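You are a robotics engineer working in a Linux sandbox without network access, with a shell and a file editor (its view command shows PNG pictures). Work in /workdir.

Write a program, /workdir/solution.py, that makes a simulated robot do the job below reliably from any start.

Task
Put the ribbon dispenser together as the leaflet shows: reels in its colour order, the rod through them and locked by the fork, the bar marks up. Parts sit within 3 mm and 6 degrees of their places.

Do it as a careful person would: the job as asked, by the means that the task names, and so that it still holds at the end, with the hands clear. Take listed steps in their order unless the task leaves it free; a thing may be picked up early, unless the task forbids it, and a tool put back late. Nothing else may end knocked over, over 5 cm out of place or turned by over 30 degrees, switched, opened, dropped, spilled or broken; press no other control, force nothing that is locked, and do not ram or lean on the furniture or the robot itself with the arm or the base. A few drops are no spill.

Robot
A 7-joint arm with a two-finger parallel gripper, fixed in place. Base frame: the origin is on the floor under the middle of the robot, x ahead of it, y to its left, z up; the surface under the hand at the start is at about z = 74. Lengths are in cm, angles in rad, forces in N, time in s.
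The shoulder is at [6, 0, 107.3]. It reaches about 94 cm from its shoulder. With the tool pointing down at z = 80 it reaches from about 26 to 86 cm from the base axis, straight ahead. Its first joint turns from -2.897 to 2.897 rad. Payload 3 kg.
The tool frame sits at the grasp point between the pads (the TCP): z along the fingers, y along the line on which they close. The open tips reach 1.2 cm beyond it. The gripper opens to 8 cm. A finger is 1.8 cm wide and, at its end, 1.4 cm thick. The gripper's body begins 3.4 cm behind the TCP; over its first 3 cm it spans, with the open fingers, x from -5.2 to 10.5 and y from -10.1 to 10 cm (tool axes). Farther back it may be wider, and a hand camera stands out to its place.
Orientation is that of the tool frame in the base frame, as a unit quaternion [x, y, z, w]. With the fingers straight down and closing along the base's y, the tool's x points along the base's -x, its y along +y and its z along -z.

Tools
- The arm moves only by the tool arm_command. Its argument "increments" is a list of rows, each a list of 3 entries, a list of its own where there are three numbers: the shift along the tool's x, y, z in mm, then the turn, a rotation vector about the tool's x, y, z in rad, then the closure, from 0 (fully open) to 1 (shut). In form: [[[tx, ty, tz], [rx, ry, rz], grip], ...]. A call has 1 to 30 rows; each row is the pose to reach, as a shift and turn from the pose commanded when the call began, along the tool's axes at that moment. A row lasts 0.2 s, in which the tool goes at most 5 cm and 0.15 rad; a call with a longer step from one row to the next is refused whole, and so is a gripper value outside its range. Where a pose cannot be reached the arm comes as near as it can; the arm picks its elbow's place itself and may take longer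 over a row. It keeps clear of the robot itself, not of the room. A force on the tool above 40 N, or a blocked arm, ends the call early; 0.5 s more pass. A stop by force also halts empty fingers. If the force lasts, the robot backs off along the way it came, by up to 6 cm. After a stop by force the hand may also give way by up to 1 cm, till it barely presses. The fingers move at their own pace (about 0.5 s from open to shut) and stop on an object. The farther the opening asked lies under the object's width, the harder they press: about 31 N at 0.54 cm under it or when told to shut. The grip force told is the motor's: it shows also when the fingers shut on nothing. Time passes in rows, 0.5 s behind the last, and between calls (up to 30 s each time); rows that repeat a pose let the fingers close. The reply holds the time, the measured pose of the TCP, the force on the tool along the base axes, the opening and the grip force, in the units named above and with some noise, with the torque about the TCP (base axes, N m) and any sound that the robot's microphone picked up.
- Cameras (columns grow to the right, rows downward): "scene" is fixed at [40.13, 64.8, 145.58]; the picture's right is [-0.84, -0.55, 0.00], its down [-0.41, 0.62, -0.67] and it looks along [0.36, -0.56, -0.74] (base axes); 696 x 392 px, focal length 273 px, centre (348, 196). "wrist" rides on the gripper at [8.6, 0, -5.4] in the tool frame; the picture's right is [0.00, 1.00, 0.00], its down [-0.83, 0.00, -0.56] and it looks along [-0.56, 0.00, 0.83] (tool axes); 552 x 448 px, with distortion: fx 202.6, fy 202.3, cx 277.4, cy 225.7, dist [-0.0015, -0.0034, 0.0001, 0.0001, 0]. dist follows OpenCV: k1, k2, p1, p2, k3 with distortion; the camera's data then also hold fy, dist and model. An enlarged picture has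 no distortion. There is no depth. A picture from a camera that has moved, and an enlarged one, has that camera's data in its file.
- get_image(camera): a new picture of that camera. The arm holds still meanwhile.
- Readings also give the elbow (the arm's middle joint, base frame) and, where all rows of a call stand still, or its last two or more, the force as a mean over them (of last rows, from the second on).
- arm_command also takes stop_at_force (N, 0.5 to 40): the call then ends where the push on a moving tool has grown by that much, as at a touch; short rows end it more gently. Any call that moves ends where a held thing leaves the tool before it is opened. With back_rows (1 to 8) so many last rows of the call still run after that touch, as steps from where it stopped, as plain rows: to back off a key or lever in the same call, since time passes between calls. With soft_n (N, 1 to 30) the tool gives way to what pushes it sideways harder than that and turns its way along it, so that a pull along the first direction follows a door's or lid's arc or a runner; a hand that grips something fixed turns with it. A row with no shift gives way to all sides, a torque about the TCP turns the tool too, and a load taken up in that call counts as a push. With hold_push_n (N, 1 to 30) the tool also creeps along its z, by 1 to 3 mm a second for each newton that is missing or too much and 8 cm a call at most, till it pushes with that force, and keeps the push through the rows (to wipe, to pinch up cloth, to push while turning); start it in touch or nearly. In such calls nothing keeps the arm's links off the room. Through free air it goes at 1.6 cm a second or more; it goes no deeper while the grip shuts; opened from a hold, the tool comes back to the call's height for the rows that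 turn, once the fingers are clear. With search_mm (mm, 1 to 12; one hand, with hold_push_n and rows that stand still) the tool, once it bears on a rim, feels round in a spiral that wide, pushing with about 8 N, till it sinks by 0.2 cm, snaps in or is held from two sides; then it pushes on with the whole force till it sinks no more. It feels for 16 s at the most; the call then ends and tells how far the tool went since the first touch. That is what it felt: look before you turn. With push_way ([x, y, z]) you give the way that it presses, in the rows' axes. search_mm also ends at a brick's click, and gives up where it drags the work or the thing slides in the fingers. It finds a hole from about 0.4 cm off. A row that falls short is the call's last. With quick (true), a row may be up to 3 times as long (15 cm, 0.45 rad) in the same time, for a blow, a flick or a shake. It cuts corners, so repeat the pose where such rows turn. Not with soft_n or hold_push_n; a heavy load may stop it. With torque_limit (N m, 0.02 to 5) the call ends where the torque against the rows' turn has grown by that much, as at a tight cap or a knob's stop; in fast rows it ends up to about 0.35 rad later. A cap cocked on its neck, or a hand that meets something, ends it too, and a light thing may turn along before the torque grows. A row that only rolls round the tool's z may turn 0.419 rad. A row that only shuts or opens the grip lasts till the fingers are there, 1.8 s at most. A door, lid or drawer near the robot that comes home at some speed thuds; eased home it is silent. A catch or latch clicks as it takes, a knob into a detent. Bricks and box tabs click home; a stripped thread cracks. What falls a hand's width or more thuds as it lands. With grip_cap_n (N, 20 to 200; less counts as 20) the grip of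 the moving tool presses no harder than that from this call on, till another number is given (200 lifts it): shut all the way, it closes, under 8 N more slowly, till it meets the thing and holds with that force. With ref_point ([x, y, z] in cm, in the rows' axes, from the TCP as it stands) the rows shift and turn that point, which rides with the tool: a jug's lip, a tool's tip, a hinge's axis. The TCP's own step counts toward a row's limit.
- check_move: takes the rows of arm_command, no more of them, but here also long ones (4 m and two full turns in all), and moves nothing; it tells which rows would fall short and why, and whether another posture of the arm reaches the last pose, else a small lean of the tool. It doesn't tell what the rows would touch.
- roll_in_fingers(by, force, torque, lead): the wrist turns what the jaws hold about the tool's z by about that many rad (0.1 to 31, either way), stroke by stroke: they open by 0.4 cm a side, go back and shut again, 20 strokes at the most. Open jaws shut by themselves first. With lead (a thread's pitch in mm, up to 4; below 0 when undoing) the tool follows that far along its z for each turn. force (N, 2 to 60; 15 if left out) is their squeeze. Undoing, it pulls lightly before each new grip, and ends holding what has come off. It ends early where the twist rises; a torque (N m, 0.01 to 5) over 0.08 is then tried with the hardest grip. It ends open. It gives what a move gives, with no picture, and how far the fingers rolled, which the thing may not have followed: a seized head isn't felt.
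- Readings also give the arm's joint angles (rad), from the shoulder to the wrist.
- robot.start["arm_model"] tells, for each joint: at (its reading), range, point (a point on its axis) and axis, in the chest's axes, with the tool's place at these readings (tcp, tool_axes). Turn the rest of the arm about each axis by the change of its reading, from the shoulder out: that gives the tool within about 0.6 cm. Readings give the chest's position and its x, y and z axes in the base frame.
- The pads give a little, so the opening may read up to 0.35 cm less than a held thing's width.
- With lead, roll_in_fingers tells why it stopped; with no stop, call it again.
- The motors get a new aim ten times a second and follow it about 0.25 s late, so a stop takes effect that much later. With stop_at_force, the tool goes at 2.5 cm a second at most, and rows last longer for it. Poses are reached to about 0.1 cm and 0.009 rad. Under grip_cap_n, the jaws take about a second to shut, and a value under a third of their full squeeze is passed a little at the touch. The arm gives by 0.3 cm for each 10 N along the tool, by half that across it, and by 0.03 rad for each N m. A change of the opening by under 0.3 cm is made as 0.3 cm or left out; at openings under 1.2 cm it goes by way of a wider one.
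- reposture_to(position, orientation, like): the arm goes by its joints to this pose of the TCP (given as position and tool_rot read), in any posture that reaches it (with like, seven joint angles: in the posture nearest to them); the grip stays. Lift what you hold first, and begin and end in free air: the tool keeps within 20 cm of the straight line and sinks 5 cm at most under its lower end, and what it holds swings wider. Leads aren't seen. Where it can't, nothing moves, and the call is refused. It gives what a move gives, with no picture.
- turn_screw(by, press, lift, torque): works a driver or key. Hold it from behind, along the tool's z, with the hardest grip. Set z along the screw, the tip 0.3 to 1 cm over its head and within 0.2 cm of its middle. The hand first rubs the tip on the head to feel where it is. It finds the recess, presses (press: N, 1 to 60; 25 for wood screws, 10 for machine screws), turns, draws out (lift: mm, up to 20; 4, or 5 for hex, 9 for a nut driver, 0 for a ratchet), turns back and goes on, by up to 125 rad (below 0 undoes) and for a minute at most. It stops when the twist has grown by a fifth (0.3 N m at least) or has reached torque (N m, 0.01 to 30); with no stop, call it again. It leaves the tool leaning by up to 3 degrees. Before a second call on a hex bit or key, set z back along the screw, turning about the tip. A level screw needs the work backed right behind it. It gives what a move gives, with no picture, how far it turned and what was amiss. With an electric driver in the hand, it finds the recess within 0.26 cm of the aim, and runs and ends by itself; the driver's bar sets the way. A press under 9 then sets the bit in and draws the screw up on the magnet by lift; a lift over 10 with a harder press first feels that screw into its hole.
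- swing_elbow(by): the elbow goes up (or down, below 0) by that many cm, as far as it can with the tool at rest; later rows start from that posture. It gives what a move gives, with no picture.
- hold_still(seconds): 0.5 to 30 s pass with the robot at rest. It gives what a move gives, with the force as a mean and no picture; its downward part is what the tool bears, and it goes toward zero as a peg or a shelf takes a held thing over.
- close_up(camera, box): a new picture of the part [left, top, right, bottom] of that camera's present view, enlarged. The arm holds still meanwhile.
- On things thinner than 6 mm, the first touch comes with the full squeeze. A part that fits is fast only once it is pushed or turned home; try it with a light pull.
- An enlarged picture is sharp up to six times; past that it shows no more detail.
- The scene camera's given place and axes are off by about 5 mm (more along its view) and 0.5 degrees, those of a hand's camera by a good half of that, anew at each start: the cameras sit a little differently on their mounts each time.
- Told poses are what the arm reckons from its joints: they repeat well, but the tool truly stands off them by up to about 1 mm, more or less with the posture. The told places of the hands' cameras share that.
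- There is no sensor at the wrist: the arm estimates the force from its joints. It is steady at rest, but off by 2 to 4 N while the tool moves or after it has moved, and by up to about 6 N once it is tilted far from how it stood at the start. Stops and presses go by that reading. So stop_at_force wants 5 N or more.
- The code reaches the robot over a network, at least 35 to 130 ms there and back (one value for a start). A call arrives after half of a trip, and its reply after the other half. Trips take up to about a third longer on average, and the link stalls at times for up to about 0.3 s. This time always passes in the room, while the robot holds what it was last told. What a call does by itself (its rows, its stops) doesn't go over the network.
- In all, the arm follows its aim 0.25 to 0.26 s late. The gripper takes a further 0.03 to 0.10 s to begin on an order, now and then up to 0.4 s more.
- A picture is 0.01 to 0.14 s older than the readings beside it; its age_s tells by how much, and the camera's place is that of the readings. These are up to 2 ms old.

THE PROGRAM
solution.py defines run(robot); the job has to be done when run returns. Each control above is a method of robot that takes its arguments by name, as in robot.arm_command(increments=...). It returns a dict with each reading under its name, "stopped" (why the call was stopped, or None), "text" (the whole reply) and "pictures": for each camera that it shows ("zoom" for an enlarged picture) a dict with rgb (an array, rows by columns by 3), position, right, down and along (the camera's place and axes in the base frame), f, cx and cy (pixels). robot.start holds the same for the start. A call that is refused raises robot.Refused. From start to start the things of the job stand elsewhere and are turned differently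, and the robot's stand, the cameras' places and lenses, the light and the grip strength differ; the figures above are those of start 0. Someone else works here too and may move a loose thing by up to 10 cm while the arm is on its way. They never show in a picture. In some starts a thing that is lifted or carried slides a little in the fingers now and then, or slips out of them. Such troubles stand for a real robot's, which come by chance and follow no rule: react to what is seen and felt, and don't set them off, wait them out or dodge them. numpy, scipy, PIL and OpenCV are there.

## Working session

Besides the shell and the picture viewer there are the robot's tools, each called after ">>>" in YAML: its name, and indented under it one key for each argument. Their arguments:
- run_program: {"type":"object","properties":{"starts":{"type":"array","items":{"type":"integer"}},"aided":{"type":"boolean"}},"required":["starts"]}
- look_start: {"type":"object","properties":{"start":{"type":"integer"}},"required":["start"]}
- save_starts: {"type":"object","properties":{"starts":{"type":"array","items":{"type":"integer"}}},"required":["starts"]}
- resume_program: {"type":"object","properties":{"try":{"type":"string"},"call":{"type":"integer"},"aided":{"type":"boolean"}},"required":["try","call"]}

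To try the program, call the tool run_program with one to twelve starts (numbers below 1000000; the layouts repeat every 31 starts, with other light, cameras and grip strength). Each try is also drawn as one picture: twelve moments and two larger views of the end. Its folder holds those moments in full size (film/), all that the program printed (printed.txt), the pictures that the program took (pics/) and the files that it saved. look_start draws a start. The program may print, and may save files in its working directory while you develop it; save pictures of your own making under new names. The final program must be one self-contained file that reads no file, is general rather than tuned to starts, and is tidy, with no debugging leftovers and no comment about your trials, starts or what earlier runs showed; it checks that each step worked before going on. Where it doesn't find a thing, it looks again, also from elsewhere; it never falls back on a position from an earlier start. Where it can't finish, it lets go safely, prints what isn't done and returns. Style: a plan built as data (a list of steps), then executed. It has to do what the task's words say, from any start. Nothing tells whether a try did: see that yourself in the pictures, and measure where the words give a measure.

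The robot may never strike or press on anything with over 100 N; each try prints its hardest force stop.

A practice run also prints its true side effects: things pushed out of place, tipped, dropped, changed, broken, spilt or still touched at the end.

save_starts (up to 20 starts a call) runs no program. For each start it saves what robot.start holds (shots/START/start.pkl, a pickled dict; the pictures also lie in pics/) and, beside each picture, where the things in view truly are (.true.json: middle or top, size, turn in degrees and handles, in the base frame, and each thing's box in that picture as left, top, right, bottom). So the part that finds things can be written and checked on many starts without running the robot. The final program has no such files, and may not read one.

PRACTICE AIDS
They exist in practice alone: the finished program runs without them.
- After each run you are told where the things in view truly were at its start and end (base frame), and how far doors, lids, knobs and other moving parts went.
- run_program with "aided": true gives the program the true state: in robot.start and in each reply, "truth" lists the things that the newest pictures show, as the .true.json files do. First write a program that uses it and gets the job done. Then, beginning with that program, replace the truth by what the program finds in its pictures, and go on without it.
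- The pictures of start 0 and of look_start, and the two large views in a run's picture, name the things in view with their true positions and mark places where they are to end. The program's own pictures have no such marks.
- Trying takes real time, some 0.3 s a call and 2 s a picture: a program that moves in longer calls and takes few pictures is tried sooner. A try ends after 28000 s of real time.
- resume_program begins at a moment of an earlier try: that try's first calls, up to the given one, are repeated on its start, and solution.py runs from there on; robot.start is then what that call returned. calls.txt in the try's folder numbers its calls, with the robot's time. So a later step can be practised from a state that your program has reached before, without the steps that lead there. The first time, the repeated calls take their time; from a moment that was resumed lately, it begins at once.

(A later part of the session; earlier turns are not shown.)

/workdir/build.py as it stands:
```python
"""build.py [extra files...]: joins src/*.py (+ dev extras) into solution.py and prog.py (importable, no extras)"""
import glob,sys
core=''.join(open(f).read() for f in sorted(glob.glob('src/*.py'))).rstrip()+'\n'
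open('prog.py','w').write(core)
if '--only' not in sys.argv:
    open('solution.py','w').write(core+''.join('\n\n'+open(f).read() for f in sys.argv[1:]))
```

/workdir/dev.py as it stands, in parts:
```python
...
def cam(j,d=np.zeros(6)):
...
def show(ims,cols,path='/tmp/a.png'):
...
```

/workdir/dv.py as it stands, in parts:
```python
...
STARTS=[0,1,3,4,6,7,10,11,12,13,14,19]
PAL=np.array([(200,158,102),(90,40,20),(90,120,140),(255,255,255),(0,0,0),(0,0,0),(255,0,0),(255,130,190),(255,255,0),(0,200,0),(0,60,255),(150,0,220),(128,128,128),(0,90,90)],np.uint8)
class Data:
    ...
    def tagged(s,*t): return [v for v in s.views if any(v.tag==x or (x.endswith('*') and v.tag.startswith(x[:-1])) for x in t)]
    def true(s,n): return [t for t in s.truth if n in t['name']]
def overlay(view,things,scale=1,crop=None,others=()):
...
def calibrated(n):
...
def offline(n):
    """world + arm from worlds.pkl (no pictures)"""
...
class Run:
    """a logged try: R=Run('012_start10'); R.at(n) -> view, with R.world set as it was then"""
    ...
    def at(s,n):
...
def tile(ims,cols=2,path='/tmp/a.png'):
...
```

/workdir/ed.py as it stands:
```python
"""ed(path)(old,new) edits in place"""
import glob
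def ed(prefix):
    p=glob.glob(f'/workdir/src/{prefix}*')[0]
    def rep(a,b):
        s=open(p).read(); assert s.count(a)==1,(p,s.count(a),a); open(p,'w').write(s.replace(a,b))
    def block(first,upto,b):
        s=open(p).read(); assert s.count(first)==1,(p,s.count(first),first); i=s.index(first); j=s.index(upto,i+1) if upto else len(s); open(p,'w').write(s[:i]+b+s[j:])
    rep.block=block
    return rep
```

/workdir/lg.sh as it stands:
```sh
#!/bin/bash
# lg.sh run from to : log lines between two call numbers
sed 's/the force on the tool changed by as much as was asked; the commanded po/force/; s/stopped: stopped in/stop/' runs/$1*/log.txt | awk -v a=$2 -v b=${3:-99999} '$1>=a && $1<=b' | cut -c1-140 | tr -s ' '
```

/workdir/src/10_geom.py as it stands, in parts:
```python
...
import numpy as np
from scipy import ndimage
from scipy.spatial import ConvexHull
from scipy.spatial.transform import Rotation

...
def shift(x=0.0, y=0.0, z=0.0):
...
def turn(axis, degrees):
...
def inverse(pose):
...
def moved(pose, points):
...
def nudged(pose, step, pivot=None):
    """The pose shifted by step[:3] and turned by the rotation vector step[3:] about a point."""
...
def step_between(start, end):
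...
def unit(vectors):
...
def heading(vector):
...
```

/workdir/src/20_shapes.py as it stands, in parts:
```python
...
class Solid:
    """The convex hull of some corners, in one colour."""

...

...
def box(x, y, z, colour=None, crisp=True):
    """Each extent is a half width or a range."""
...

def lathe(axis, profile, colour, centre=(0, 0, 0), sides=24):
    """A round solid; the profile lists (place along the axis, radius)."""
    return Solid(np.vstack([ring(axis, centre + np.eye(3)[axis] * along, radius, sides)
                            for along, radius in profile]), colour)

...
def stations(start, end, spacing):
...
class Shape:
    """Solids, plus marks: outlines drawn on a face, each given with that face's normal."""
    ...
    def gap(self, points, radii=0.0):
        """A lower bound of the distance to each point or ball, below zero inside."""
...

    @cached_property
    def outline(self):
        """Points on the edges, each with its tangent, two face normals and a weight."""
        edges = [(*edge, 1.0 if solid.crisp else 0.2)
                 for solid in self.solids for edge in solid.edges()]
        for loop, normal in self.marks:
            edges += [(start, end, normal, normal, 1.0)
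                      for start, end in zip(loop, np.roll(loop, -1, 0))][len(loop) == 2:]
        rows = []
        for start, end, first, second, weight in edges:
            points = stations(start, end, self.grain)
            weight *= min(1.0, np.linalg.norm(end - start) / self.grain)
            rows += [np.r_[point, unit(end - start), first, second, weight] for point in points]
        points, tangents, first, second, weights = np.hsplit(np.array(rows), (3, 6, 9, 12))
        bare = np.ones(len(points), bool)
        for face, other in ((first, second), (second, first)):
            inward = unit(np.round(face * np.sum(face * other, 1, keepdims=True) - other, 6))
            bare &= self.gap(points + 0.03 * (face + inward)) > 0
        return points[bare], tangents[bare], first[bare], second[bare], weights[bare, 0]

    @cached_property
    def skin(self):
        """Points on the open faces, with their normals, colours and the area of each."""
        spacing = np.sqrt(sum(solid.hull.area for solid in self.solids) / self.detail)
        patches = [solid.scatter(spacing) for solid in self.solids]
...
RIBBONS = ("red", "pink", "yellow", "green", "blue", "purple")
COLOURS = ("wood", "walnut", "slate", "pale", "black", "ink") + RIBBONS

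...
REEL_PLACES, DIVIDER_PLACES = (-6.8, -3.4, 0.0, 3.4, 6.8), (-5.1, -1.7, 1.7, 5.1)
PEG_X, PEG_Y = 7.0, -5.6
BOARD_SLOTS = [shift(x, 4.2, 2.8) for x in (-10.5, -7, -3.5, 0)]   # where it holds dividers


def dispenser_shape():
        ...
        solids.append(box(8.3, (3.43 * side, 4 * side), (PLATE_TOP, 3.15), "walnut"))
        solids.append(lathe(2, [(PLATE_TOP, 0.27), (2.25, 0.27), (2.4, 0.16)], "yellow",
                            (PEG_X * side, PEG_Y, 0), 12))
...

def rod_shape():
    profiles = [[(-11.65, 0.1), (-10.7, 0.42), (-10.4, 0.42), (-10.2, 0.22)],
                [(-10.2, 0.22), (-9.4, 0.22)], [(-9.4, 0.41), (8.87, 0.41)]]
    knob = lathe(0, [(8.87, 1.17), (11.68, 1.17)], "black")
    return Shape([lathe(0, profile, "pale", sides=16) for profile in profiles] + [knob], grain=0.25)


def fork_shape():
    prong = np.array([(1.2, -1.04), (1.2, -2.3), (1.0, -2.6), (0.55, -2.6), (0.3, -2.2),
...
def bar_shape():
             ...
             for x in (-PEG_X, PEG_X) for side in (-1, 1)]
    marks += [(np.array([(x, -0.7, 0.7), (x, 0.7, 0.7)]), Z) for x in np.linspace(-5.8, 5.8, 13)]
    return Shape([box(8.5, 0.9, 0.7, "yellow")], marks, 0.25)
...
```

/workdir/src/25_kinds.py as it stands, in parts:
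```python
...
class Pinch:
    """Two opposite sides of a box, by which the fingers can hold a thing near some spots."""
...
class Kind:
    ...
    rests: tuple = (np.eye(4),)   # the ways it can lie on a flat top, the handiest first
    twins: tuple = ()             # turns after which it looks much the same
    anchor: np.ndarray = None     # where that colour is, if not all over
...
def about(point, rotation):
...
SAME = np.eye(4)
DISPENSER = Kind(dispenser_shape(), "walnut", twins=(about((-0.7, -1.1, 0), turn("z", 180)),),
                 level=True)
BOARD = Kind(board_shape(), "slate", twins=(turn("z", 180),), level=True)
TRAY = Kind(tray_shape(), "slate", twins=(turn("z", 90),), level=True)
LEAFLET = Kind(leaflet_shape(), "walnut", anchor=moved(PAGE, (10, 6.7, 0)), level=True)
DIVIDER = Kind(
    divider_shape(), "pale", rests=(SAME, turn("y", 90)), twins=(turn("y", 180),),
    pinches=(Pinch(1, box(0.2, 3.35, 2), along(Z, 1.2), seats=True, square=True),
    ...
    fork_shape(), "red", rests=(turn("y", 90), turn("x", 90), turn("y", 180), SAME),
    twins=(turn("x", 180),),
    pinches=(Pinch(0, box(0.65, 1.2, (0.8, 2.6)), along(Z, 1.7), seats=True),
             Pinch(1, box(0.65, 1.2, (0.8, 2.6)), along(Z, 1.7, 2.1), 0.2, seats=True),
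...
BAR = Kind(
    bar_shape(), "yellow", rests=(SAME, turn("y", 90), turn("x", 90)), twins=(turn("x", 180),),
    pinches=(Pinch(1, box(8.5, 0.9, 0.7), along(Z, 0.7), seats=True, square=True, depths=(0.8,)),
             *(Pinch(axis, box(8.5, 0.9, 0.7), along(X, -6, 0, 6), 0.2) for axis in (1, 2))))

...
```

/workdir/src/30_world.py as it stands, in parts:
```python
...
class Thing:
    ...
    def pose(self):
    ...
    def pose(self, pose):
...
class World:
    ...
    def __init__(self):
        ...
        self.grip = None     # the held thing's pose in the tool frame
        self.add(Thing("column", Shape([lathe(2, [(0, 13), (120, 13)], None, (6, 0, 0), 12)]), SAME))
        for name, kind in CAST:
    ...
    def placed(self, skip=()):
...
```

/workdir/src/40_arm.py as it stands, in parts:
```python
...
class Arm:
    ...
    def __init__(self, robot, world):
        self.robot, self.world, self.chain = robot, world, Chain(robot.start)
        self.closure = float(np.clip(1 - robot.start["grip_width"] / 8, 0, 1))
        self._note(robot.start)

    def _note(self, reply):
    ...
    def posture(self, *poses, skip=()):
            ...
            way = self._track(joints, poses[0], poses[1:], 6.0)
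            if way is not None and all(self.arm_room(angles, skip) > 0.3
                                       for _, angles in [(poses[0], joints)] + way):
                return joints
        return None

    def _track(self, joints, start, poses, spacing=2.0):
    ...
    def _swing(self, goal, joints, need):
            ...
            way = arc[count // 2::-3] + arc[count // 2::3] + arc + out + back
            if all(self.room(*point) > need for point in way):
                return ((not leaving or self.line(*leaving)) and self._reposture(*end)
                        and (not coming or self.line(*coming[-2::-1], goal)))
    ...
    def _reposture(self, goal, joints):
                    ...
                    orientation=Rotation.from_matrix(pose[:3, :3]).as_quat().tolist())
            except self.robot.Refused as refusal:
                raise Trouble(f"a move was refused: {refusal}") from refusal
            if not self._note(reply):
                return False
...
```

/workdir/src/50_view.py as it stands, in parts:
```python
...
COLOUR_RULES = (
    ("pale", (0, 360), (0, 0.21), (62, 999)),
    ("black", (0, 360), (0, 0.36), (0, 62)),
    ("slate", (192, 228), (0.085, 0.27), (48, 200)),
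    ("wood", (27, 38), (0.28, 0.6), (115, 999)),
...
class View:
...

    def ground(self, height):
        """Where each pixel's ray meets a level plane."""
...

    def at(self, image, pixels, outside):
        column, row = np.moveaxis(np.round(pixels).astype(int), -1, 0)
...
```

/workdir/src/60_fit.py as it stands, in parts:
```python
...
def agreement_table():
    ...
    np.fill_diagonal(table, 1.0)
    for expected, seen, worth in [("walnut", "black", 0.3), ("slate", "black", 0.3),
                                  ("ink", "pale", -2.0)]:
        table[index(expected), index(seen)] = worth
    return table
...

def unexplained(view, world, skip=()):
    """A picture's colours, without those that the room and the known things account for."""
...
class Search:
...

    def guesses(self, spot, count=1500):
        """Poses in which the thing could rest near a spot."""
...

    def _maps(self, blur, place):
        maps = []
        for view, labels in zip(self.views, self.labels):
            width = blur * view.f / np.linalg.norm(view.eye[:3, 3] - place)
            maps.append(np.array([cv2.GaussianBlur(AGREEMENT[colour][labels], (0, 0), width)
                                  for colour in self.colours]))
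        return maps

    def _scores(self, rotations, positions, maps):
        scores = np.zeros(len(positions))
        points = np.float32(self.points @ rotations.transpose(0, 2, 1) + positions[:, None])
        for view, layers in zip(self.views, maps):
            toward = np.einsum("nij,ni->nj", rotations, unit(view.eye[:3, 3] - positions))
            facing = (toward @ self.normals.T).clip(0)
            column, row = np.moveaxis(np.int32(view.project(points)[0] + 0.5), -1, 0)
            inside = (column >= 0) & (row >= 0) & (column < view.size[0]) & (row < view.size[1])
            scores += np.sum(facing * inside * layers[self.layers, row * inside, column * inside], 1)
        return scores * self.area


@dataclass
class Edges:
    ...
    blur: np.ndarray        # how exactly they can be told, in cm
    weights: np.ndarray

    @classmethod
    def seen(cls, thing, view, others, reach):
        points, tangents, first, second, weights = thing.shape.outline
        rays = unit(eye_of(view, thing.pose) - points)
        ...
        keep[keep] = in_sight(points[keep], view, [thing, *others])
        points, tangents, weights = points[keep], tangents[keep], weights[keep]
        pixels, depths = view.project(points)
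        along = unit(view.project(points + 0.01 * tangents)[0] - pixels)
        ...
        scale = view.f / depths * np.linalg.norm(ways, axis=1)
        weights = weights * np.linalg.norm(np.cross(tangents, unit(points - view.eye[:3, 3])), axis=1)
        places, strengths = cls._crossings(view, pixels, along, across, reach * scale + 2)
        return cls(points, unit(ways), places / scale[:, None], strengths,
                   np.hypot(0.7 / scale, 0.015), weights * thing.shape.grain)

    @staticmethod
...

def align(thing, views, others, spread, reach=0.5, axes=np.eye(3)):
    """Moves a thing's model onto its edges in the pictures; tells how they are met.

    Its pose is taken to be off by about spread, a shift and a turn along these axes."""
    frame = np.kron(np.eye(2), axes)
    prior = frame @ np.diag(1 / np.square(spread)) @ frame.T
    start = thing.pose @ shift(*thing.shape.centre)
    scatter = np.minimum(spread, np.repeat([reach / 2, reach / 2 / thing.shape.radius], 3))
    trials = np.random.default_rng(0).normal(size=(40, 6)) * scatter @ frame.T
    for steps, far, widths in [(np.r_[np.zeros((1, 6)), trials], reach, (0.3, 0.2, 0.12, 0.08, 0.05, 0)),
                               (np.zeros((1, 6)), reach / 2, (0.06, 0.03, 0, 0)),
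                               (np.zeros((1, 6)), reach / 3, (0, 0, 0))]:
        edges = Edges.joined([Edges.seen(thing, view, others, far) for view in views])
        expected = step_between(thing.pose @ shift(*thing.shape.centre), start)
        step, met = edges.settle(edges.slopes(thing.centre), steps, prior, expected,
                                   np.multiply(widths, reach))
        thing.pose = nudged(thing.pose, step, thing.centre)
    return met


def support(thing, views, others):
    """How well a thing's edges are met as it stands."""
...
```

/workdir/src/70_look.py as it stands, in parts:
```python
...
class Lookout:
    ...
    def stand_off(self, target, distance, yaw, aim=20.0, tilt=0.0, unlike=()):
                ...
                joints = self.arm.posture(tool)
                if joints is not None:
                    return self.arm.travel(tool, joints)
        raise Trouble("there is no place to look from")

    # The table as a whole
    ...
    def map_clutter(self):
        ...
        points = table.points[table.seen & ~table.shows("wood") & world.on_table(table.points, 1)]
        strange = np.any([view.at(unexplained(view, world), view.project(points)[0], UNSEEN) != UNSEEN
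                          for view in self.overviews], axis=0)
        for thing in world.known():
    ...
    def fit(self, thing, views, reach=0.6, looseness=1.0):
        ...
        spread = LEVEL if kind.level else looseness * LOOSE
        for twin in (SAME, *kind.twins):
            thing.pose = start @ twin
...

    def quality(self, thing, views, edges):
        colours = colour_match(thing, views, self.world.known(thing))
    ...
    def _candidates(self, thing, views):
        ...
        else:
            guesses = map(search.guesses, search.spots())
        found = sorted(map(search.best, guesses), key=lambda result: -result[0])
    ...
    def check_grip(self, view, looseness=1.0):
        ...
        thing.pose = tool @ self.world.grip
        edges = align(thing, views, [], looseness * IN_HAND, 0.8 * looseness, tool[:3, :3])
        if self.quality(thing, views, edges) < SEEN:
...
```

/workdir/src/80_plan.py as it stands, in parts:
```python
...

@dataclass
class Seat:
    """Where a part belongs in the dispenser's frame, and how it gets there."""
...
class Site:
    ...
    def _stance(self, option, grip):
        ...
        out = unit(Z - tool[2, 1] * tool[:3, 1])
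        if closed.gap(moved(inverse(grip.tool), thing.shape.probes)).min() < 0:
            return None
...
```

```bash
cd /workdir && cat > /tmp/e.py <<'E'
import sys; sys.path.insert(0,'/workdir')
from ed import ed
r=ed('20')
r('def lathe(axis, profile, colour, centre=(0, 0, 0), sides=24):','def lathe(axis, profile, colour, centre=(0, 0, 0), sides=24, crisp=True):')
r('''                            for along, radius in profile]), colour)''','''                            for along, radius in profile]), colour, crisp)''')
r('''    """The convex hull of some corners, in one colour."""''','''    """The convex hull of some corners, in one colour; crisp if its edges show where they are."""''')
r('COLOURS = ("wood", "walnut", "slate", "pale", "black", "ink") + RIBBONS','COLOURS = ("wood", "walnut", "slate", "pale", "grey", "black", "ink") + RIBBONS')
r('(2.4, 0.16)], "yellow",','(2.4, 0.16)], "walnut",')
r.block('''        """Points on the edges, each''','''    @cached_property
    def skin''','''        """Points on the edges, each with its tangent, two face normals, length and crispness."""
        edges = [(*edge, solid.crisp) for solid in self.solids for edge in solid.edges()]
        for loop, normal in self.marks:
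            edges += [(start, end, normal, normal, True)
                      for start, end in zip(loop, np.roll(loop, -1, 0))][len(loop) == 2:]
        rows = []
        for start, end, first, second, crisp in edges:
            length = min(self.grain, np.linalg.norm(end - start))
            rows += [np.r_[point, unit(end - start), first, second, length, crisp]
                     for point in stations(start, end, self.grain)]
        points, tangents, first, second, rest = np.hsplit(np.array(rows), (3, 6, 9, 12))
        bare = np.ones(len(points), bool)
        for face, other in ((first, second), (second, first)):
            inward = unit(np.round(face * np.sum(face * other, 1, keepdims=True) - other, 6))
            bare &= self.gap(points + 0.03 * (face + inward)) > 0
        return points[bare], tangents[bare], first[bare], second[bare], *rest[bare].T

''')
r.block('def rod_shape','def fork_shape','''def rod_shape():
    profiles = [[(-11.65, 0.1), (-10.7, 0.43), (-10.4, 0.43), (-10.2, 0.22)],
                [(-10.2, 0.22), (-9.4, 0.22)], [(-9.4, 0.43), (8.87, 0.43)]]
    shaft = [lathe(0, profile, "pale", sides=16, crisp=False) for profile in profiles]
    return Shape(shaft + [lathe(0, [(8.87, 1.19), (11.68, 1.19)], "black")], grain=0.25)


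''')
r=ed('30')
r('[(0, 13), (120, 13)]','[(0, 15), (120, 15)]')
r=ed('50')
r('''    ("pale", (0, 360), (0, 0.21), (62, 999)),
    ("black", (0, 360), (0, 0.36), (0, 62)),
''','''    ("pale", (0, 360), (0, 0.21), (95, 999)),
    ("black", (0, 360), (0, 0.36), (0, 62)),
    ("grey", (0, 360), (0, 0.25), (56, 95)),
''')
r.block('    def ground(self','    def at(self','''    @cached_property
    def rays(self):
        """Each pixel's ray in the camera's frame, of unit depth."""
        pixels = np.dstack(np.meshgrid(*map(np.arange, self.size)))
        return np.insert((pixels - self.middle) / self.f, 2, 1, axis=2)

    def ground(self, height):
        """Where each pixel's ray meets a level plane."""
        rays = self.rays @ self.eye[:3, :3].T
        return self.eye[:3, 3] + rays * (height - self.eye[2, 3]) / rays[..., 2:].clip(None, -0.01)

    def depths(self, thing):
        """The depth at which each pixel's ray meets a thing."""
        depths, eye = np.full(self.rgb.shape[:2], np.inf), inverse(thing.pose) @ self.eye
        for solid in thing.shape.solids:
            mask = np.zeros(depths.shape, np.uint8)
            self.cover(mask, moved(thing.pose, solid.corners), 1)
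            pixels, heights = np.nonzero(mask), solid.planes @ eye[:, 3]
            slopes = self.rays[pixels] @ (solid.planes[heights > 0, :3] @ eye[:3, :3]).T
            entries = (heights[heights > 0] / -slopes.clip(None, -1e-6)).max(1, initial=0)
            depths[pixels] = np.minimum(depths[pixels], entries)
        return depths

''')
r=ed('60')
r('''    for expected, seen, worth in [("walnut", "black", 0.3), ("slate", "black", 0.3),
                                  ("ink", "pale", -2.0)]:''','''    for expected, seen, worth in [("walnut", "black", 0.3), ("slate", "black", 0.3),
                                  ("slate", "grey", 0.5), ("pale", "grey", 0.6),
                                  ("black", "grey", 0.5), ("ink", "pale", -2.0)]:''')
r.block('def unexplained','    def guesses','''def account_for(view, world, skip=()):
    """The pixels whose colours the room and the known things explain, and those things' depths."""
    whitish = AGREEMENT[COLOURS.index("pale")][view.labels] > 0
    explained = whitish & ~world.on_table(view.ground(world.table_top), 0.3)
    nearest = np.full(explained.shape, np.inf)
    for thing in world.placed(skip):
        if thing.shape.colours:
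            depths = view.depths(thing)
            cover = cv2.dilate(np.uint8(depths < np.inf), np.ones((3, 3), np.uint8)) > 0
            explained |= cover & (AGREEMENT[thing.shape.colours] >= 0.5).any(0)[view.labels]
            nearest = np.minimum(nearest, depths) if thing.kind else nearest
    return explained, nearest


class Search:
    """Finds poses at which a thing would give the colours that some pictures show."""

    def __init__(self, thing, views, world):
        self.kind, self.views, self.world = thing.kind, views, world
        self.random = np.random.default_rng(0)
        points, normals, colours, area = thing.shape.skin
        self.points, self.normals, self.area = points[::2], normals[::2], 2 * area
        self.colours, self.layers = np.unique(colours[::2], return_inverse=True)
        self.explained, self.depths = zip(*(account_for(view, world, (thing,)) for view in views))

    def evidence(self, colour):
        """For each picture, how much each pixel speaks for the thing having this colour there."""
        return [np.minimum(AGREEMENT[colour][view.labels], ~explained)
                for view, explained in zip(self.views, self.explained)]

    def spots(self, count=3):
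        """The likeliest places on the table, by the thing's telling colour."""
        axis = np.arange(-100.0, 101.0)
        grid = np.dstack([*np.meshgrid(axis, axis), np.full((201, 201), self.world.table_top + 2)])
        shows = sum(view.at(evidence.clip(0) ** 3, view.project(grid)[0], 0) for view, evidence
                    in zip(self.views, self.evidence(COLOURS.index(self.kind.tell))))
        size = 4.0 if self.kind.level else 1.2
        allowed = self.world.on_table(grid, -1) & (np.hypot(grid[..., 0], grid[..., 1]) < 96)
        heat = ndimage.gaussian_filter(shows * allowed, size)
        peaks = (heat == ndimage.maximum_filter(heat, int(2 * size + 3))) & (heat > 0.03)
        return grid[peaks][np.argsort(-heat[peaks])[:count]]

''')
r.block('    def guesses','        yaws =','''    def guesses(self, spot, rest, count=1200):
        """Poses in which the thing could rest in one way near a spot."""
        kind, random = self.kind, self.random
        poses = np.tile(rest, (count, 1, 1))
''')
r.block('    def _maps','@dataclass\nclass Edges','''    def _maps(self, blur, place):
        widths = [blur * view.f / np.linalg.norm(view.eye[:3, 3] - place) for view in self.views]
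        return [np.array([cv2.GaussianBlur(layer, (0, 0), width) for layer in layers])
                for width, *layers in zip(widths, *map(self.evidence, self.colours))]

    def _scores(self, rotations, positions, maps):
        scores = np.zeros(len(positions))
        points = np.float32(self.points @ rotations.transpose(0, 2, 1) + positions[:, None])
        for view, layers, nearest in zip(self.views, maps, self.depths):
            toward = np.einsum("nij,ni->nj", rotations, unit(view.eye[:3, 3] - positions))
            pixels, depths = view.project(points)
            column, row = np.moveaxis(np.int32(pixels + 0.5), -1, 0)
            inside = (column >= 0) & (row >= 0) & (column < view.size[0]) & (row < view.size[1])
            row, column = row * inside, column * inside
            shown = (toward @ self.normals.T).clip(0) * inside * (depths < nearest[row, column] + 0.5)
            scores += np.sum(shown * layers[self.layers, row, column], 1)
        return scores * self.area


''')
r('''    weights: np.ndarray

    @classmethod
    def seen''','''    weights: np.ndarray
    swells: np.ndarray      # how far that way the point goes if what isn't crisp looks thicker

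    @classmethod
    def seen''')
r('points, tangents, first, second, weights = thing.shape.outline','points, tangents, first, second, lengths, crisp = thing.shape.outline')
r('''        points, tangents, weights = points[keep], tangents[keep], weights[keep]
''','''        points, tangents, crisp = points[keep], tangents[keep], crisp[keep]
        outward = (first + second)[keep] @ thing.pose[:3, :3].T
''')
r('''        weights = weights * np.linalg.norm(np.cross(tangents, unit(points - view.eye[:3, 3])), axis=1)
''','''        sideways = np.linalg.norm(np.cross(tangents, unit(points - view.eye[:3, 3])), axis=1)
''')
r('''        return cls(points, unit(ways), places / scale[:, None], strengths,
                   np.hypot(0.7 / scale, 0.015), weights * thing.shape.grain)''','''        return cls(points, unit(ways), places / scale[:, None], strengths,
                   np.hypot(0.7 / scale, 0.015), lengths[keep] * sideways * (0.25 + 0.75 * crisp),
                   (1 - crisp) * np.sign(np.sum(ways * outward, 1)))''')
r.block('def align','def support','''def align(thing, views, others, spread, reach=0.5, axes=np.eye(3)):
    """Moves a thing's model onto its edges in the pictures; tells how they are met.

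    Its pose is taken to be off by about spread, a shift and a turn along these axes."""
    frame, spread = block_diag(axes, axes, 1), np.r_[spread, 0.05]
    prior = frame @ np.diag(spread ** -2.0) @ frame.T
    start = thing.pose @ shift(*thing.shape.centre)
    scatter = np.minimum(spread, np.repeat([1, 1 / thing.shape.radius, 0], (3, 3, 1)) * reach / 2)
    steps = np.r_[np.zeros((1, 7)), np.random.default_rng(0).normal(size=(40, 7)) * scatter @ frame.T]
    for far, widths in [(1, (0.3, 0.2, 0.12, 0.08, 0.05, 0)), (1 / 2, (0.06, 0.03, 0, 0)),
                        (1 / 3, (0, 0, 0))]:
        edges = Edges.joined([Edges.seen(thing, view, others, far * reach) for view in views])
        expected = np.r_[step_between(thing.pose @ shift(*thing.shape.centre), start), 0]
        step, met = edges.settle(np.c_[edges.slopes(thing.centre), edges.swells], steps, prior,
                                 expected, np.multiply(widths, reach))
        thing.pose, steps = nudged(thing.pose, step[:6], thing.centre), np.zeros((1, 7))
    return met


''')
r=ed('10'); r('from scipy import ndimage\n','from scipy import ndimage\nfrom scipy.linalg import block_diag\n')
r=ed('70')
r('''        strange = np.any([view.at(unexplained(view, world), view.project(points)[0], UNSEEN) != UNSEEN
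                          for view in self.overviews], axis=0)''','''        strange = np.any([view.at(view.open_pixels & ~account_for(view, world)[0],
                                  view.project(points)[0], False) for view in self.overviews], axis=0)''')
r('''            guesses = map(search.guesses, search.spots())''','''            guesses = [search.guesses(spot, rest)
                       for spot in search.spots() for rest in thing.kind.rests]''')
r('''        edges = align(thing, views, [], looseness * IN_HAND, 0.8 * looseness, tool[:3, :3])''','''        spread = IN_HAND.clip(0, np.repeat([1, 2 / thing.shape.radius ** 2], 3))
        edges = align(thing, views, [], looseness * spread, 0.8 * looseness, tool[:3, :3])''')
r('''                if joints is not None:
                    return self.arm.travel(tool, joints)
''','''                if joints is not None:
                    self.arm.travel(tool, joints)
                    return self.arm.open(8) if self.arm.opening < 7 else None
''')
r=ed('80')
r('''        if closed.gap(moved(inverse(grip.tool), thing.shape.probes)).min() < 0:''','''        if not world.held and closed.gap(moved(inverse(grip.tool), thing.shape.probes)).min() < 0:''')
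r=ed('40')
r('''        self.closure = float(np.clip(1 - robot.start["grip_width"] / 8, 0, 1))
''','''        self.closure = float(np.clip(1 - robot.start["grip_width"] / 8, 0, 1))
        self.refused = []    # postures to which the robot would not go
''')
r('''            if way is not None and all(self.arm_room(angles, skip) > 0.3
                                       for _, angles in [(poses[0], joints)] + way):
                return joints
        return None
''','''            if way is not None and self._is_allowed(joints) and all(
                    self.arm_room(angles, skip) > 0.3 for _, angles in [(poses[0], joints)] + way):
                return joints
        return None

    def _is_allowed(self, joints):
        return all(np.abs(joints - other).max() > 0.12 for other in self.refused)
''')
r('''            if all(self.room(*point) > need for point in way):
                return ((not''','''            if all(self._is_allowed(angles) for _, angles in arc[3:]) \\
                    and all(self.room(*point) > need for point in way):
                return ((not''')
r('''            except self.robot.Refused as refusal:
''','''            except self.robot.Refused as refusal:
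                self.refused = [angles, *self.refused[:3]]
''')
E
python3 /tmp/e.py && sed -i 's/(255,255,255),(0,0,0),(0,0,0)/(255,255,255),(100,100,100),(0,0,0),(0,0,0)/' dv.py && python3 build.py --only && python3 t4.py | cut -c1-90 && cat t2.py
```

```text
('rod', 'pale') pale 0.95 ? 0.03 grey 0.01 | worst 0.88 | s [0.01 0.04 0.18] v [115. 151. 
('rod', 'black') black 0.73 grey 0.17 walnut 0.05 ? 0.05 | worst 0.76 | s [0.03 0.07 0.34]
('fork', 'red') red 0.93 pink 0.05 ? 0.01 | worst 0.81 | s [0.48 0.73 0.81] v [ 82. 125. 1
('bar', 'yellow') yellow 0.99 | worst 0.95 | s [0.67 0.77 0.88] v [148. 185. 202. 221. 246
('divider', 'pale') pale 0.75 grey 0.19 black 0.05 | worst 0.84 | s [0.01 0.05 0.11] v [ 5
('dispenser', 'walnut') walnut 0.94 ? 0.04 grey 0.01 | worst 0.90 | s [0.27 0.46 0.71] v [
('dispenser', 'yellow') ? 0.76 walnut 0.24 | worst 0.00 | s [0.69 0.89 0.98] v [43. 54. 60
('board', 'slate') slate 0.89 pale 0.05 grey 0.04 black 0.02 | worst 0.91 | s [0.05 0.16 0
('reel', 'pale') pale 0.64 grey 0.11 ? 0.07 yellow 0.05 | worst 0.55 | s [0.02 0.1  0.41] 
('reel', 'red') red 0.91 ? 0.05 pink 0.02 pale 0.01 | worst 0.86 | s [0.35 0.73 0.81] v [ 
('reel', 'pink') pink 0.95 pale 0.03 ? 0.01 | worst 0.81 | s [0.26 0.45 0.48] v [ 84. 126.
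('reel', 'yellow') yellow 0.92 ? 0.06 wood 0.02 | worst 0.83 | s [0.41 0.77 0.91] v [ 76. 
('reel', 'green') green 0.89 pale 0.05 ? 0.03 grey 0.02 | worst 0.59 | s [0.17 0.5  0.66] 
('reel', 'blue') blue 0.94 pale 0.02 ? 0.02 | worst 0.92 | s [0.27 0.66 0.76] v [ 66.  98.
('reel', 'purple') purple 0.94 pale 0.04 grey 0.02 | worst 0.87 | s [0.21 0.54 0.6 ] v [ 6
from dv import *
res={}
for n in list(map(int,sys.argv[1:])) or STARTS:
    t=time.time(); d=stocked(n); W=d.world; line=''
    print(n,{T.name:round(float(terr(T,d.truth)),1) for T in W.things.values() if T.kind and terr(T,d.truth)>.6},'%.0fs'%(time.time()-t),end=' | ')
    V=[v for v in d.views if not v.tag.startswith(('over','disp','leaf'))]
    for k in range(0,len(V),2):
        c=moved(V[k].cmd,(0,0,10)); cand=[T for T in W.known() if not T.kind.level and T.name.split()[-1 if 'reel' in T.name else 0]==V[k].tag.split()[-1]]
        if not cand: continue
        T=min(cand,key=lambda T:np.linalg.norm(T.centre-c)); p0=T.pose; ok=d.look.locate(T,V[k:k+2]); T.pose=T.pose if ok else p0; o=W.known(T)
        print('%s%s %.1f(%.0f,%.0f)'%('' if ok else '!!',T.name[:3],terr(T,d.truth),100*align(T,V[k:k+2],o,LOOSE,.3).share,100*colour_match(T,V[k:k+2],o).share),end=' ')
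    print(); res[n]={T.name:(T.pose,None if T.kind else [s.corners for s in T.shape.solids]) for T in W.things.values()}
if not sys.argv[1:]: pickle.dump(res,open('worlds.pkl','wb'))
```

```bash
cd /workdir && cat > /tmp/r.py <<'E'
import sys; sys.path.insert(0,'/workdir')
from dv import *
R=Run('014_start7'); R.at(134); V=[R.view(134),R.view(136)]; T=R.world['divider 4']
q0=Lookout.quality
def q(s,t,v,e):
    r=q0(s,t,v,e); print('  cand',t.centre,t.pose[2,:3],'e%.2f c%.2f q%.2f'%(e.share,colour_match(t,v,s.world.known(t)).share,r)); return r
Lookout.quality=q
t=time.time(); print(R.look.locate(T,V),T.centre,heading(T.pose[:3,0]),time.time()-t)
R=Run('014_start10'); ns=[n for n in R.snaps if 330<n<372]; print(ns)
E
python3 /tmp/r.py; ./lg.sh 014_start10 290 372; (python3 t2.py 0 1 3 4 6 7 > /tmp/o1 2>&1 & python3 t2.py 10 11 12 13 14 19 > /tmp/o2 2>&1; wait); cat /tmp/o1 /tmp/o2
```

```text
  cand [ 75.984 -29.139  76.954] [-0.058 -0.022 -0.998] e0.16 c0.05 q0.00
  cand [ 75.713 -31.585  78.03 ] [ 0.006 -0.001  1.   ] e0.83 c1.00 q0.83
True [ 75.713 -31.585  78.03 ] 65.54519091288371 2.0863449573516846
[332, 334, 336, 338, 340, 342, 344, 346, 348, 350, 352, 354, 356, 358, 360, 362, 364, 366, 368, 370]
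 291 484 not located rod
 299 494 not located rod
 299 494 stock, missing ['rod']
 305 503 not located rod
 305 503 stock, missing ['rod']
 311 513 not located rod
 311 513 stock, missing ['rod']
 320 524 not located rod
 320 524 stock, missing ['rod']
 326 534 stock, missing []
 336 554 not located rod
 336 554 !! find the rod is not to be found
 336 554 INSTALL rod
 342 562 stock, missing []
 346 571 not located rod
 354 580 not located rod
 354 580 stock, missing ['rod']
 360 590 stock, missing []
 364 597 not located rod
 370 605 not located rod
 370 605 stock, missing ['rod']
0 {'yellow reel': 1.1, 'green reel': 0.7} 35s | for 0.2(63,94) rod 0.1(67,97) div 0.0(71,100) bar 0.1(78,100) yel 0.0(67,87) red 0.1(61,93) pin 0.1(61,97) 
1 {'red reel': 0.7, 'yellow reel': 1.1} 37s | for 0.2(67,99) rod 0.2(68,100) div 0.1(78,100) bar 0.1(74,100) yel 0.1(71,91) gre 0.1(84,96) red 0.0(72,95) 
3 {} 38s | for 0.1(70,98) rod 0.1(78,96) div 0.2(77,100) bar 0.1(75,98) gre 0.1(82,95) red 0.1(75,98) pin 0.1(70,99) 
4 {'yellow reel': 1.0} 41s | for 0.1(63,100) rod 0.2(64,99) div 0.1(78,96) bar 0.2(82,100) gre 0.1(85,97) yel 0.1(73,90) red 0.1(66,94) 
6 {'yellow reel': 0.6} 32s | for 0.1(75,99) rod 0.1(64,100) div 0.1(79,95) bar 0.2(79,100) yel 0.0(81,97) gre 0.1(91,99) blu 0.0(73,95) 
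7 {} 49s | for 0.4(56,97) rod 0.0(71,98) div 0.2(73,100) bar 0.2(73,98) gre 0.1(87,97) pin 0.1(67,96) red 0.1(71,91) 
10 {'rod': 0.7} 37s | for 0.4(73,97) rod 0.1(70,99) div 0.0(79,99) bar 0.1(79,100) yel 0.1(72,92) red 0.1(64,91) pin 0.1(63,96) 
11 {'bar': 1.8} 36s | for 0.2(72,98) rod 0.4(66,95) div 0.0(78,99) bar 2.0(57,91) red 0.1(71,96) pin 0.1(69,100) yel 0.1(64,91) 
12 {'bar': 2.1} 42s | for 0.1(50,97) rod 0.2(67,100) div 0.1(81,100) bar 1.8(70,90) pin 0.0(86,95) yel 0.0(79,94) gre 0.1(84,95) 
13 {} 42s | for 0.2(73,98) rod 0.2(69,100) div 0.1(77,94) bar 0.2(83,100) gre 0.1(86,97) red 0.1(69,91) pin 0.2(66,99) 
14 {'bar': 1.2, 'fork': 0.8} 37s | for 0.2(71,98) rod 0.4(63,100) div 0.1(74,94) bar 1.1(74,95) gre 0.1(76,98) red 0.1(67,94) pin 0.1(64,96) 
19 {} 38s | for 0.1(67,98) rod 0.1(70,98) div 0.1(77,100) bar 0.2(72,100) yel 0.1(76,91) gre 0.1(74,96) red 0.1(67,94) 
```

```bash
cd /workdir && cat > /tmp/r.py <<'E'
import sys; sys.path.insert(0,'/workdir')
from dv import *
ims=[]
q0=Lookout.quality
def q(s,t,v,e):
    r=q0(s,t,v,e)
    if t.name=='bar': print('  cand',t.centre,t.pose[2,:3],'e%.2f c%.2f q%.2f'%(e.share,colour_match(t,v,s.world.known(t)).share,r))
    return r
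Lookout.quality=q
for n in(11,12,14):
    d=calibrated(n); W0,_=offline(n); d.world=W0; L=Lookout(W0,d.arm,d.cam); T=W0['bar']; print(n,[(t['centre'],t['yaw'],t['tilt']) for t in d.true('bar')],'old',T.centre)
    ov=[d.cam.first]+d.tagged('over'); T.pose=None; L.locate(T,ov,GLIMPSED); V=d.tagged('measuring bar'); L.locate(T,V)
    ims+=[overlay(v,[T],1.5,360) for v in V[:2]]
tile(ims,3)
E
python3 /tmp/r.py
```

```text
11 [([60.0, 19.5, 74.7], -141.0, 0)] old [60.053 19.461 74.595]
  cand [60.162 19.517 74.533] [-0.009  0.97   0.243] e0.70 c1.00 q0.47
  cand [59.971 19.704 74.204] [0.011 0.976 0.218] e0.59 c1.00 q0.15
  cand [60.053 19.462 74.597] [ 0.008 -0.104  0.995] e0.73 c0.99 q0.71
12 [([53.7, -25.7, 74.7], 93.0, 0)] old [ 53.727 -25.811  74.799]
  cand [ 53.671 -24.554  74.778] [ 0.022 -0.102  0.995] e0.58 c0.94 q0.48
  cand [ 53.691 -24.638  74.759] [ 0.026 -0.118  0.993] e0.71 c0.93 q0.57
14 [([57.9, 22.1, 74.7], -26.0, 0)] old [57.799 22.229 74.714]
  cand [56.891 22.662 74.681] [ 0.008 -0.132 -0.991] e0.70 c0.94 q0.57
  cand [56.914 22.677 74.689] [-0.017  0.112  0.994] e0.74 c0.95 q0.62
```

```bash
cd /workdir && cat > /tmp/e.py <<'E'
import sys; sys.path.insert(0,'/workdir')
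from ed import ed
r=ed('20')
r('''for x in np.linspace(-5.8, 5.8, 13)]''','''for x in BAR_MARKS]''')
r('''PEG_X, PEG_Y = 7.0, -5.6
''','''PEG_X, PEG_Y = 7.0, -5.6
BAR_MARKS = np.linspace(-5.8, 5.8, 13)
''')
r=ed('25')
r('''    twins: tuple = ()             # turns after which it looks much the same''','''    twins: tuple = (np.eye(4),)   # moves after which it looks much the same''')
r('twins=(about((-0.7, -1.1, 0), turn("z", 180)),),\n                 level=True)','level=True,\n                 twins=(SAME, about((-0.7, -1.1, 0), turn("z", 180))))')
r('twins=(turn("z", 180),)','twins=(SAME, turn("z", 180))')
r('twins=(turn("z", 90),)','twins=(SAME, turn("z", 90))')
r('twins=(turn("y", 180),)','twins=(SAME, turn("y", 180))')
r('''    twins=(turn("x", 180),),
    pinches=(Pinch(0, box(0.65''','''    twins=(SAME, turn("x", 180)),
    pinches=(Pinch(0, box(0.65''')
r('''turn("x", 90)), twins=(turn("x", 180),),
''','''turn("x", 90)),
    twins=[shift(x) @ turn("x", roll) for x in BAR_MARKS[4:9] for roll in (0, 180)],
''')
r=ed('70')
r.block('        for twin in (SAME','    def quality','''        for twin in kind.twins:
            thing.pose = start @ twin
            align(thing, views, others, spread, reach)
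            edges = align(thing, views, others, spread, 0.7 * reach)
            merit = (edges.met - 0.3 * edges.due) * colour_match(thing, views, others).share ** 3
            trials.append((merit, edges, thing.pose))
        _, edges, thing.pose = max(trials, key=lambda trial: trial[0])
        return self.quality(thing, views, edges)

''')
E
python3 /tmp/e.py && python3 build.py --only && python3 /tmp/r.py
```

```text
11 [([60.0, 19.5, 74.7], -141.0, 0)] old [60.053 19.461 74.595]
  cand [60.162 19.517 74.533] [-0.009  0.97   0.243] e0.70 c1.00 q0.47
  cand [59.971 19.704 74.204] [0.011 0.976 0.218] e0.59 c1.00 q0.15
  cand [60.053 19.462 74.597] [ 0.008 -0.104  0.995] e0.73 c0.99 q0.71
12 [([53.7, -25.7, 74.7], 93.0, 0)] old [ 53.727 -25.811  74.799]
  cand [ 53.726 -25.71   74.673] [ 0.004  0.076 -0.997] e0.89 c1.00 q0.88
  cand [ 53.726 -25.809  74.802] [ 0.025 -0.105  0.994] e0.78 c1.00 q0.77
14 [([57.9, 22.1, 74.7], -26.0, 0)] old [57.799 22.229 74.714]
  cand [58.006 22.104 74.548] [ 0.003 -0.097 -0.995] e0.85 c1.00 q0.83
  cand [57.799 22.229 74.713] [0.006 0.107 0.994] e0.81 c1.00 q0.80
```

```bash
cd /workdir && cat > /tmp/r.py <<'E'
import sys; sys.path.insert(0,'/workdir')
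from dv import *
ims=[]
for n in STARTS:
    d=calibrated(n); W0,_=offline(n); L=Lookout(W0,d.arm,d.cam); T=W0['bar']; V=d.tagged('measuring bar'); L.locate(T,V); t=d.true('bar')[0]
    print(n,T.centre-t['centre'],T.pose[2,:3],t['tilt'],[v.size[0] for v in V])
    if n in(0,11,12): ims+=[cv2.resize(overlay(v,[T],2.5,600),None,fx=.8,fy=.8) for v in V[:2]]
tile(ims,3)
E
python3 /tmp/r.py
```

```text
0 [ 0.093 -0.096  0.067] [ 0.024 -0.088  0.996] 0 [np.int64(552), np.int64(552)]
1 [-0.033 -0.065  0.017] [-0.004  0.001 -1.   ] 0 [np.int64(552), np.int64(552)]
3 [-0.063 -0.001 -0.046] [ 0.002 -0.073  0.997] 0 [np.int64(552), np.int64(552)]
4 [ 0.01   0.165 -0.005] [-0.005 -0.122  0.993] 0 [np.int64(552), np.int64(552)]
6 [ 0.139 -0.108  0.028] [-0.016 -0.089  0.996] 0 [np.int64(552), np.int64(552)]
7 [-0.023  0.018  0.329] [ 0.057 -0.091  0.994] 0 [np.int64(552), np.int64(552)]
10 [0.025 0.098 0.025] [0.022 0.173 0.985] 0 [np.int64(552), np.int64(552)]
11 [ 0.052 -0.038 -0.104] [ 0.008 -0.104  0.995] 0 [np.int64(552), np.int64(552)]
12 [ 0.026 -0.109  0.102] [-0.025  0.105  0.994] 0 [np.int64(552), np.int64(552)]
13 [0.204 0.033 0.011] [0.009 0.109 0.994] 0 [np.int64(552), np.int64(552)]
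14 [-0.101  0.129  0.013] [0.006 0.107 0.994] 0 [np.int64(552), np.int64(552)]
19 [ 0.132  0.067 -0.051] [-0.021 -0.07   0.997] 0 [np.int64(552), np.int64(552)]
```

View /tmp/a.png

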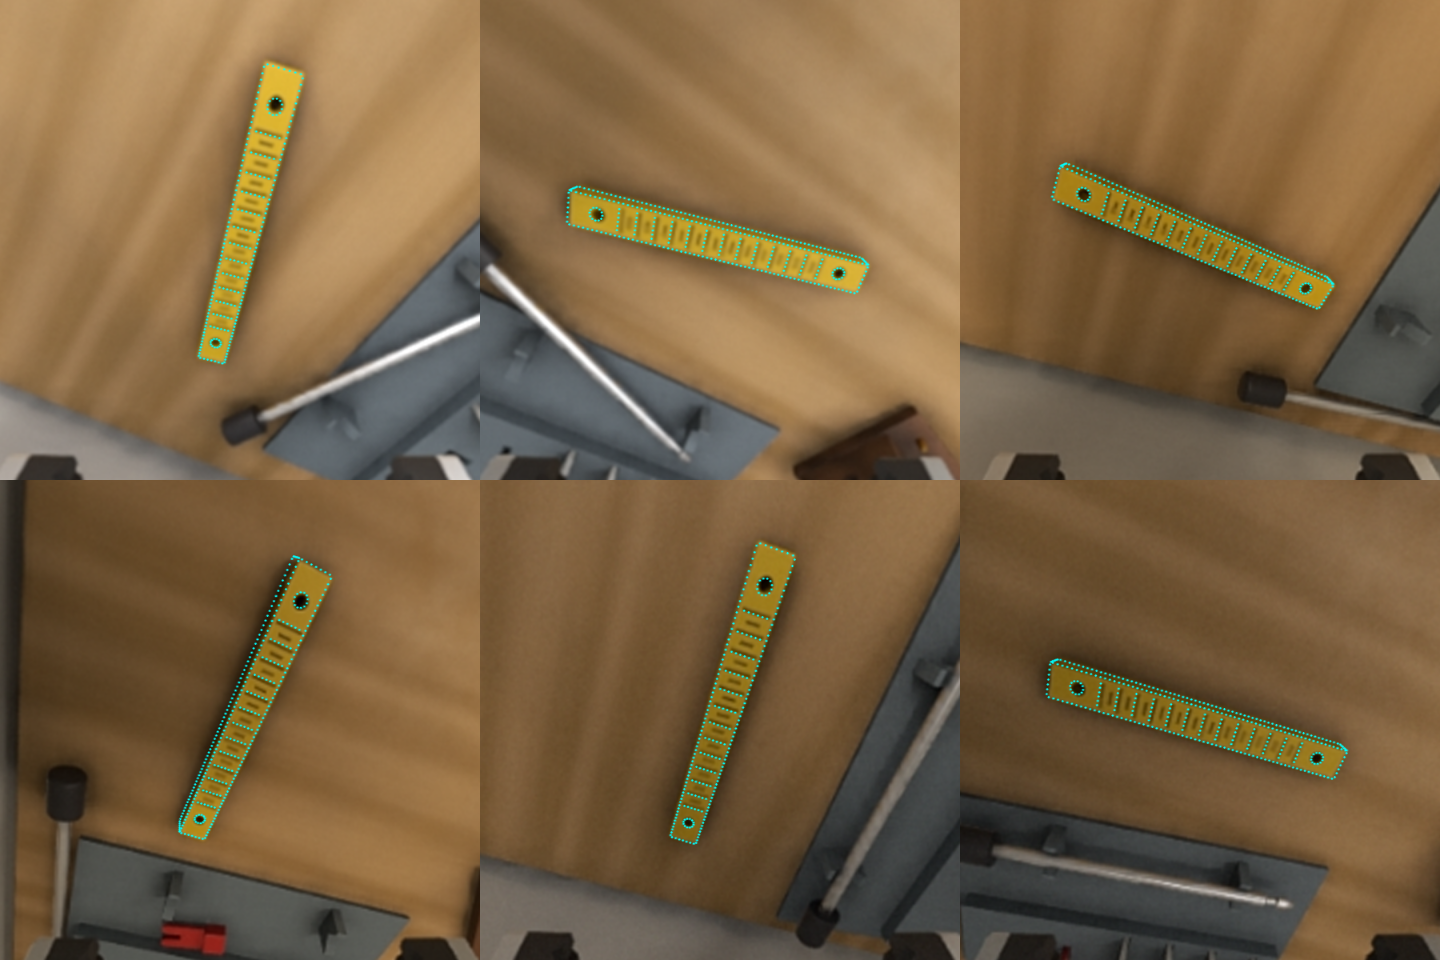

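```bash
cd /workdir && cat > /tmp/e.py <<'E'
import sys; sys.path.insert(0,'/workdir')
from ed import ed
r=ed('20')
r('''    marks += [(np.array([(x, -0.7, 0.7), (x, 0.7, 0.7)]), Z) for x in BAR_MARKS]
''','')
r('''BAR_MARKS = np.linspace(-5.8, 5.8, 13)
''','')
r=ed('25')
r('''    twins=[shift(x) @ turn("x", roll) for x in BAR_MARKS[4:9] for roll in (0, 180)],
''','''    twins=[turn("x", roll) for roll in (0, 90, 180, 270)],
''')
r=ed('60')
r('def account_for','''def marks_match(bar, views, others):
    """Up to 1 if the bar's marks show where its pose has them; down to -1 if that face is blank."""
    line, verdicts = moved(bar.pose, np.linspace((-5.6, 0, 0.7), (5.6, 0, 0.7), 160)), [0.1 * bar.pose[2, 2]]
    for view in views:
        pixels, depths = view.project(line)
        shown = in_sight(line, view, [bar, *others]) & (view.f / depths > 7)
        if shown.sum() > 40 and unit(eye_of(view, bar.pose))[2] > 0.3:
            tone = view.at(view.rgb[..., :2].mean(2), pixels[shown], 0)
            ripple = np.median(np.abs(tone - ndimage.gaussian_filter1d(tone, 4))) / tone.mean()
            print('   ripple %.4f'%ripple,end='')
            verdicts.append(np.clip(np.log2(ripple / 0.015 + 1e-6), -1, 1))
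    return np.mean(verdicts)


def account_for''')
r=ed('70')
r('''            trials.append((merit,''','''            merit *= 1 + 0.5 * marks_match(thing, views, others) if kind is BAR else 1
            trials.append((merit,''')
E
python3 /tmp/e.py && python3 build.py --only && sed -i 's/,\[v.size\[0\] for v in V\]//' /tmp/r.py && python3 /tmp/r.py
```

```text
   ripple 0.0559   ripple 0.05740 [0.073 0.006 0.017] [ 0.008 -0.093  0.996] 0
   ripple 0.0944   ripple 0.07541 [-0.033 -0.065  0.017] [-0.004 -0.001  1.   ] 0
   ripple 0.1258   ripple 0.14443 [-0.012 -0.038 -0.023] [-0.002 -0.101  0.995] 0
   ripple 0.0847   ripple 0.09424 [ 0.078  0.129 -0.004] [ 0.003 -0.121  0.993] 0
   ripple 0.0776   ripple 0.09366 [ 0.041 -0.135  0.013] [-0.001 -0.102  0.995] 0
   ripple 0.1116   ripple 0.0950   ripple 0.0341   ripple 0.01217 [-0.057  0.083  0.56 ] [ 0.081 -0.087  0.993] 0
   ripple 0.0845   ripple 0.0910   ripple 0.0285   ripple 0.015410 [0.077 0.033 0.018] [0.002 0.175 0.985] 0
   ripple 0.0831   ripple 0.1001   ripple 0.020011 [ 0.104  0.003 -0.096] [ 0.002 -0.105  0.994] 0
   ripple 0.0871   ripple 0.106612 [ 0.033 -0.03   0.06 ] [-0.005  0.107  0.994] 0
   ripple 0.1123   ripple 0.130513 [ 0.205 -0.039  0.028] [0.001 0.109 0.994] 0
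   ripple 0.0802   ripple 0.069114 [-0.028  0.094  0.016] [-0.002  0.107  0.994] 0
   ripple 0.0885   ripple 0.117219 [ 0.089 -0.011 -0.097] [-0.002 -0.071  0.997] 0
```

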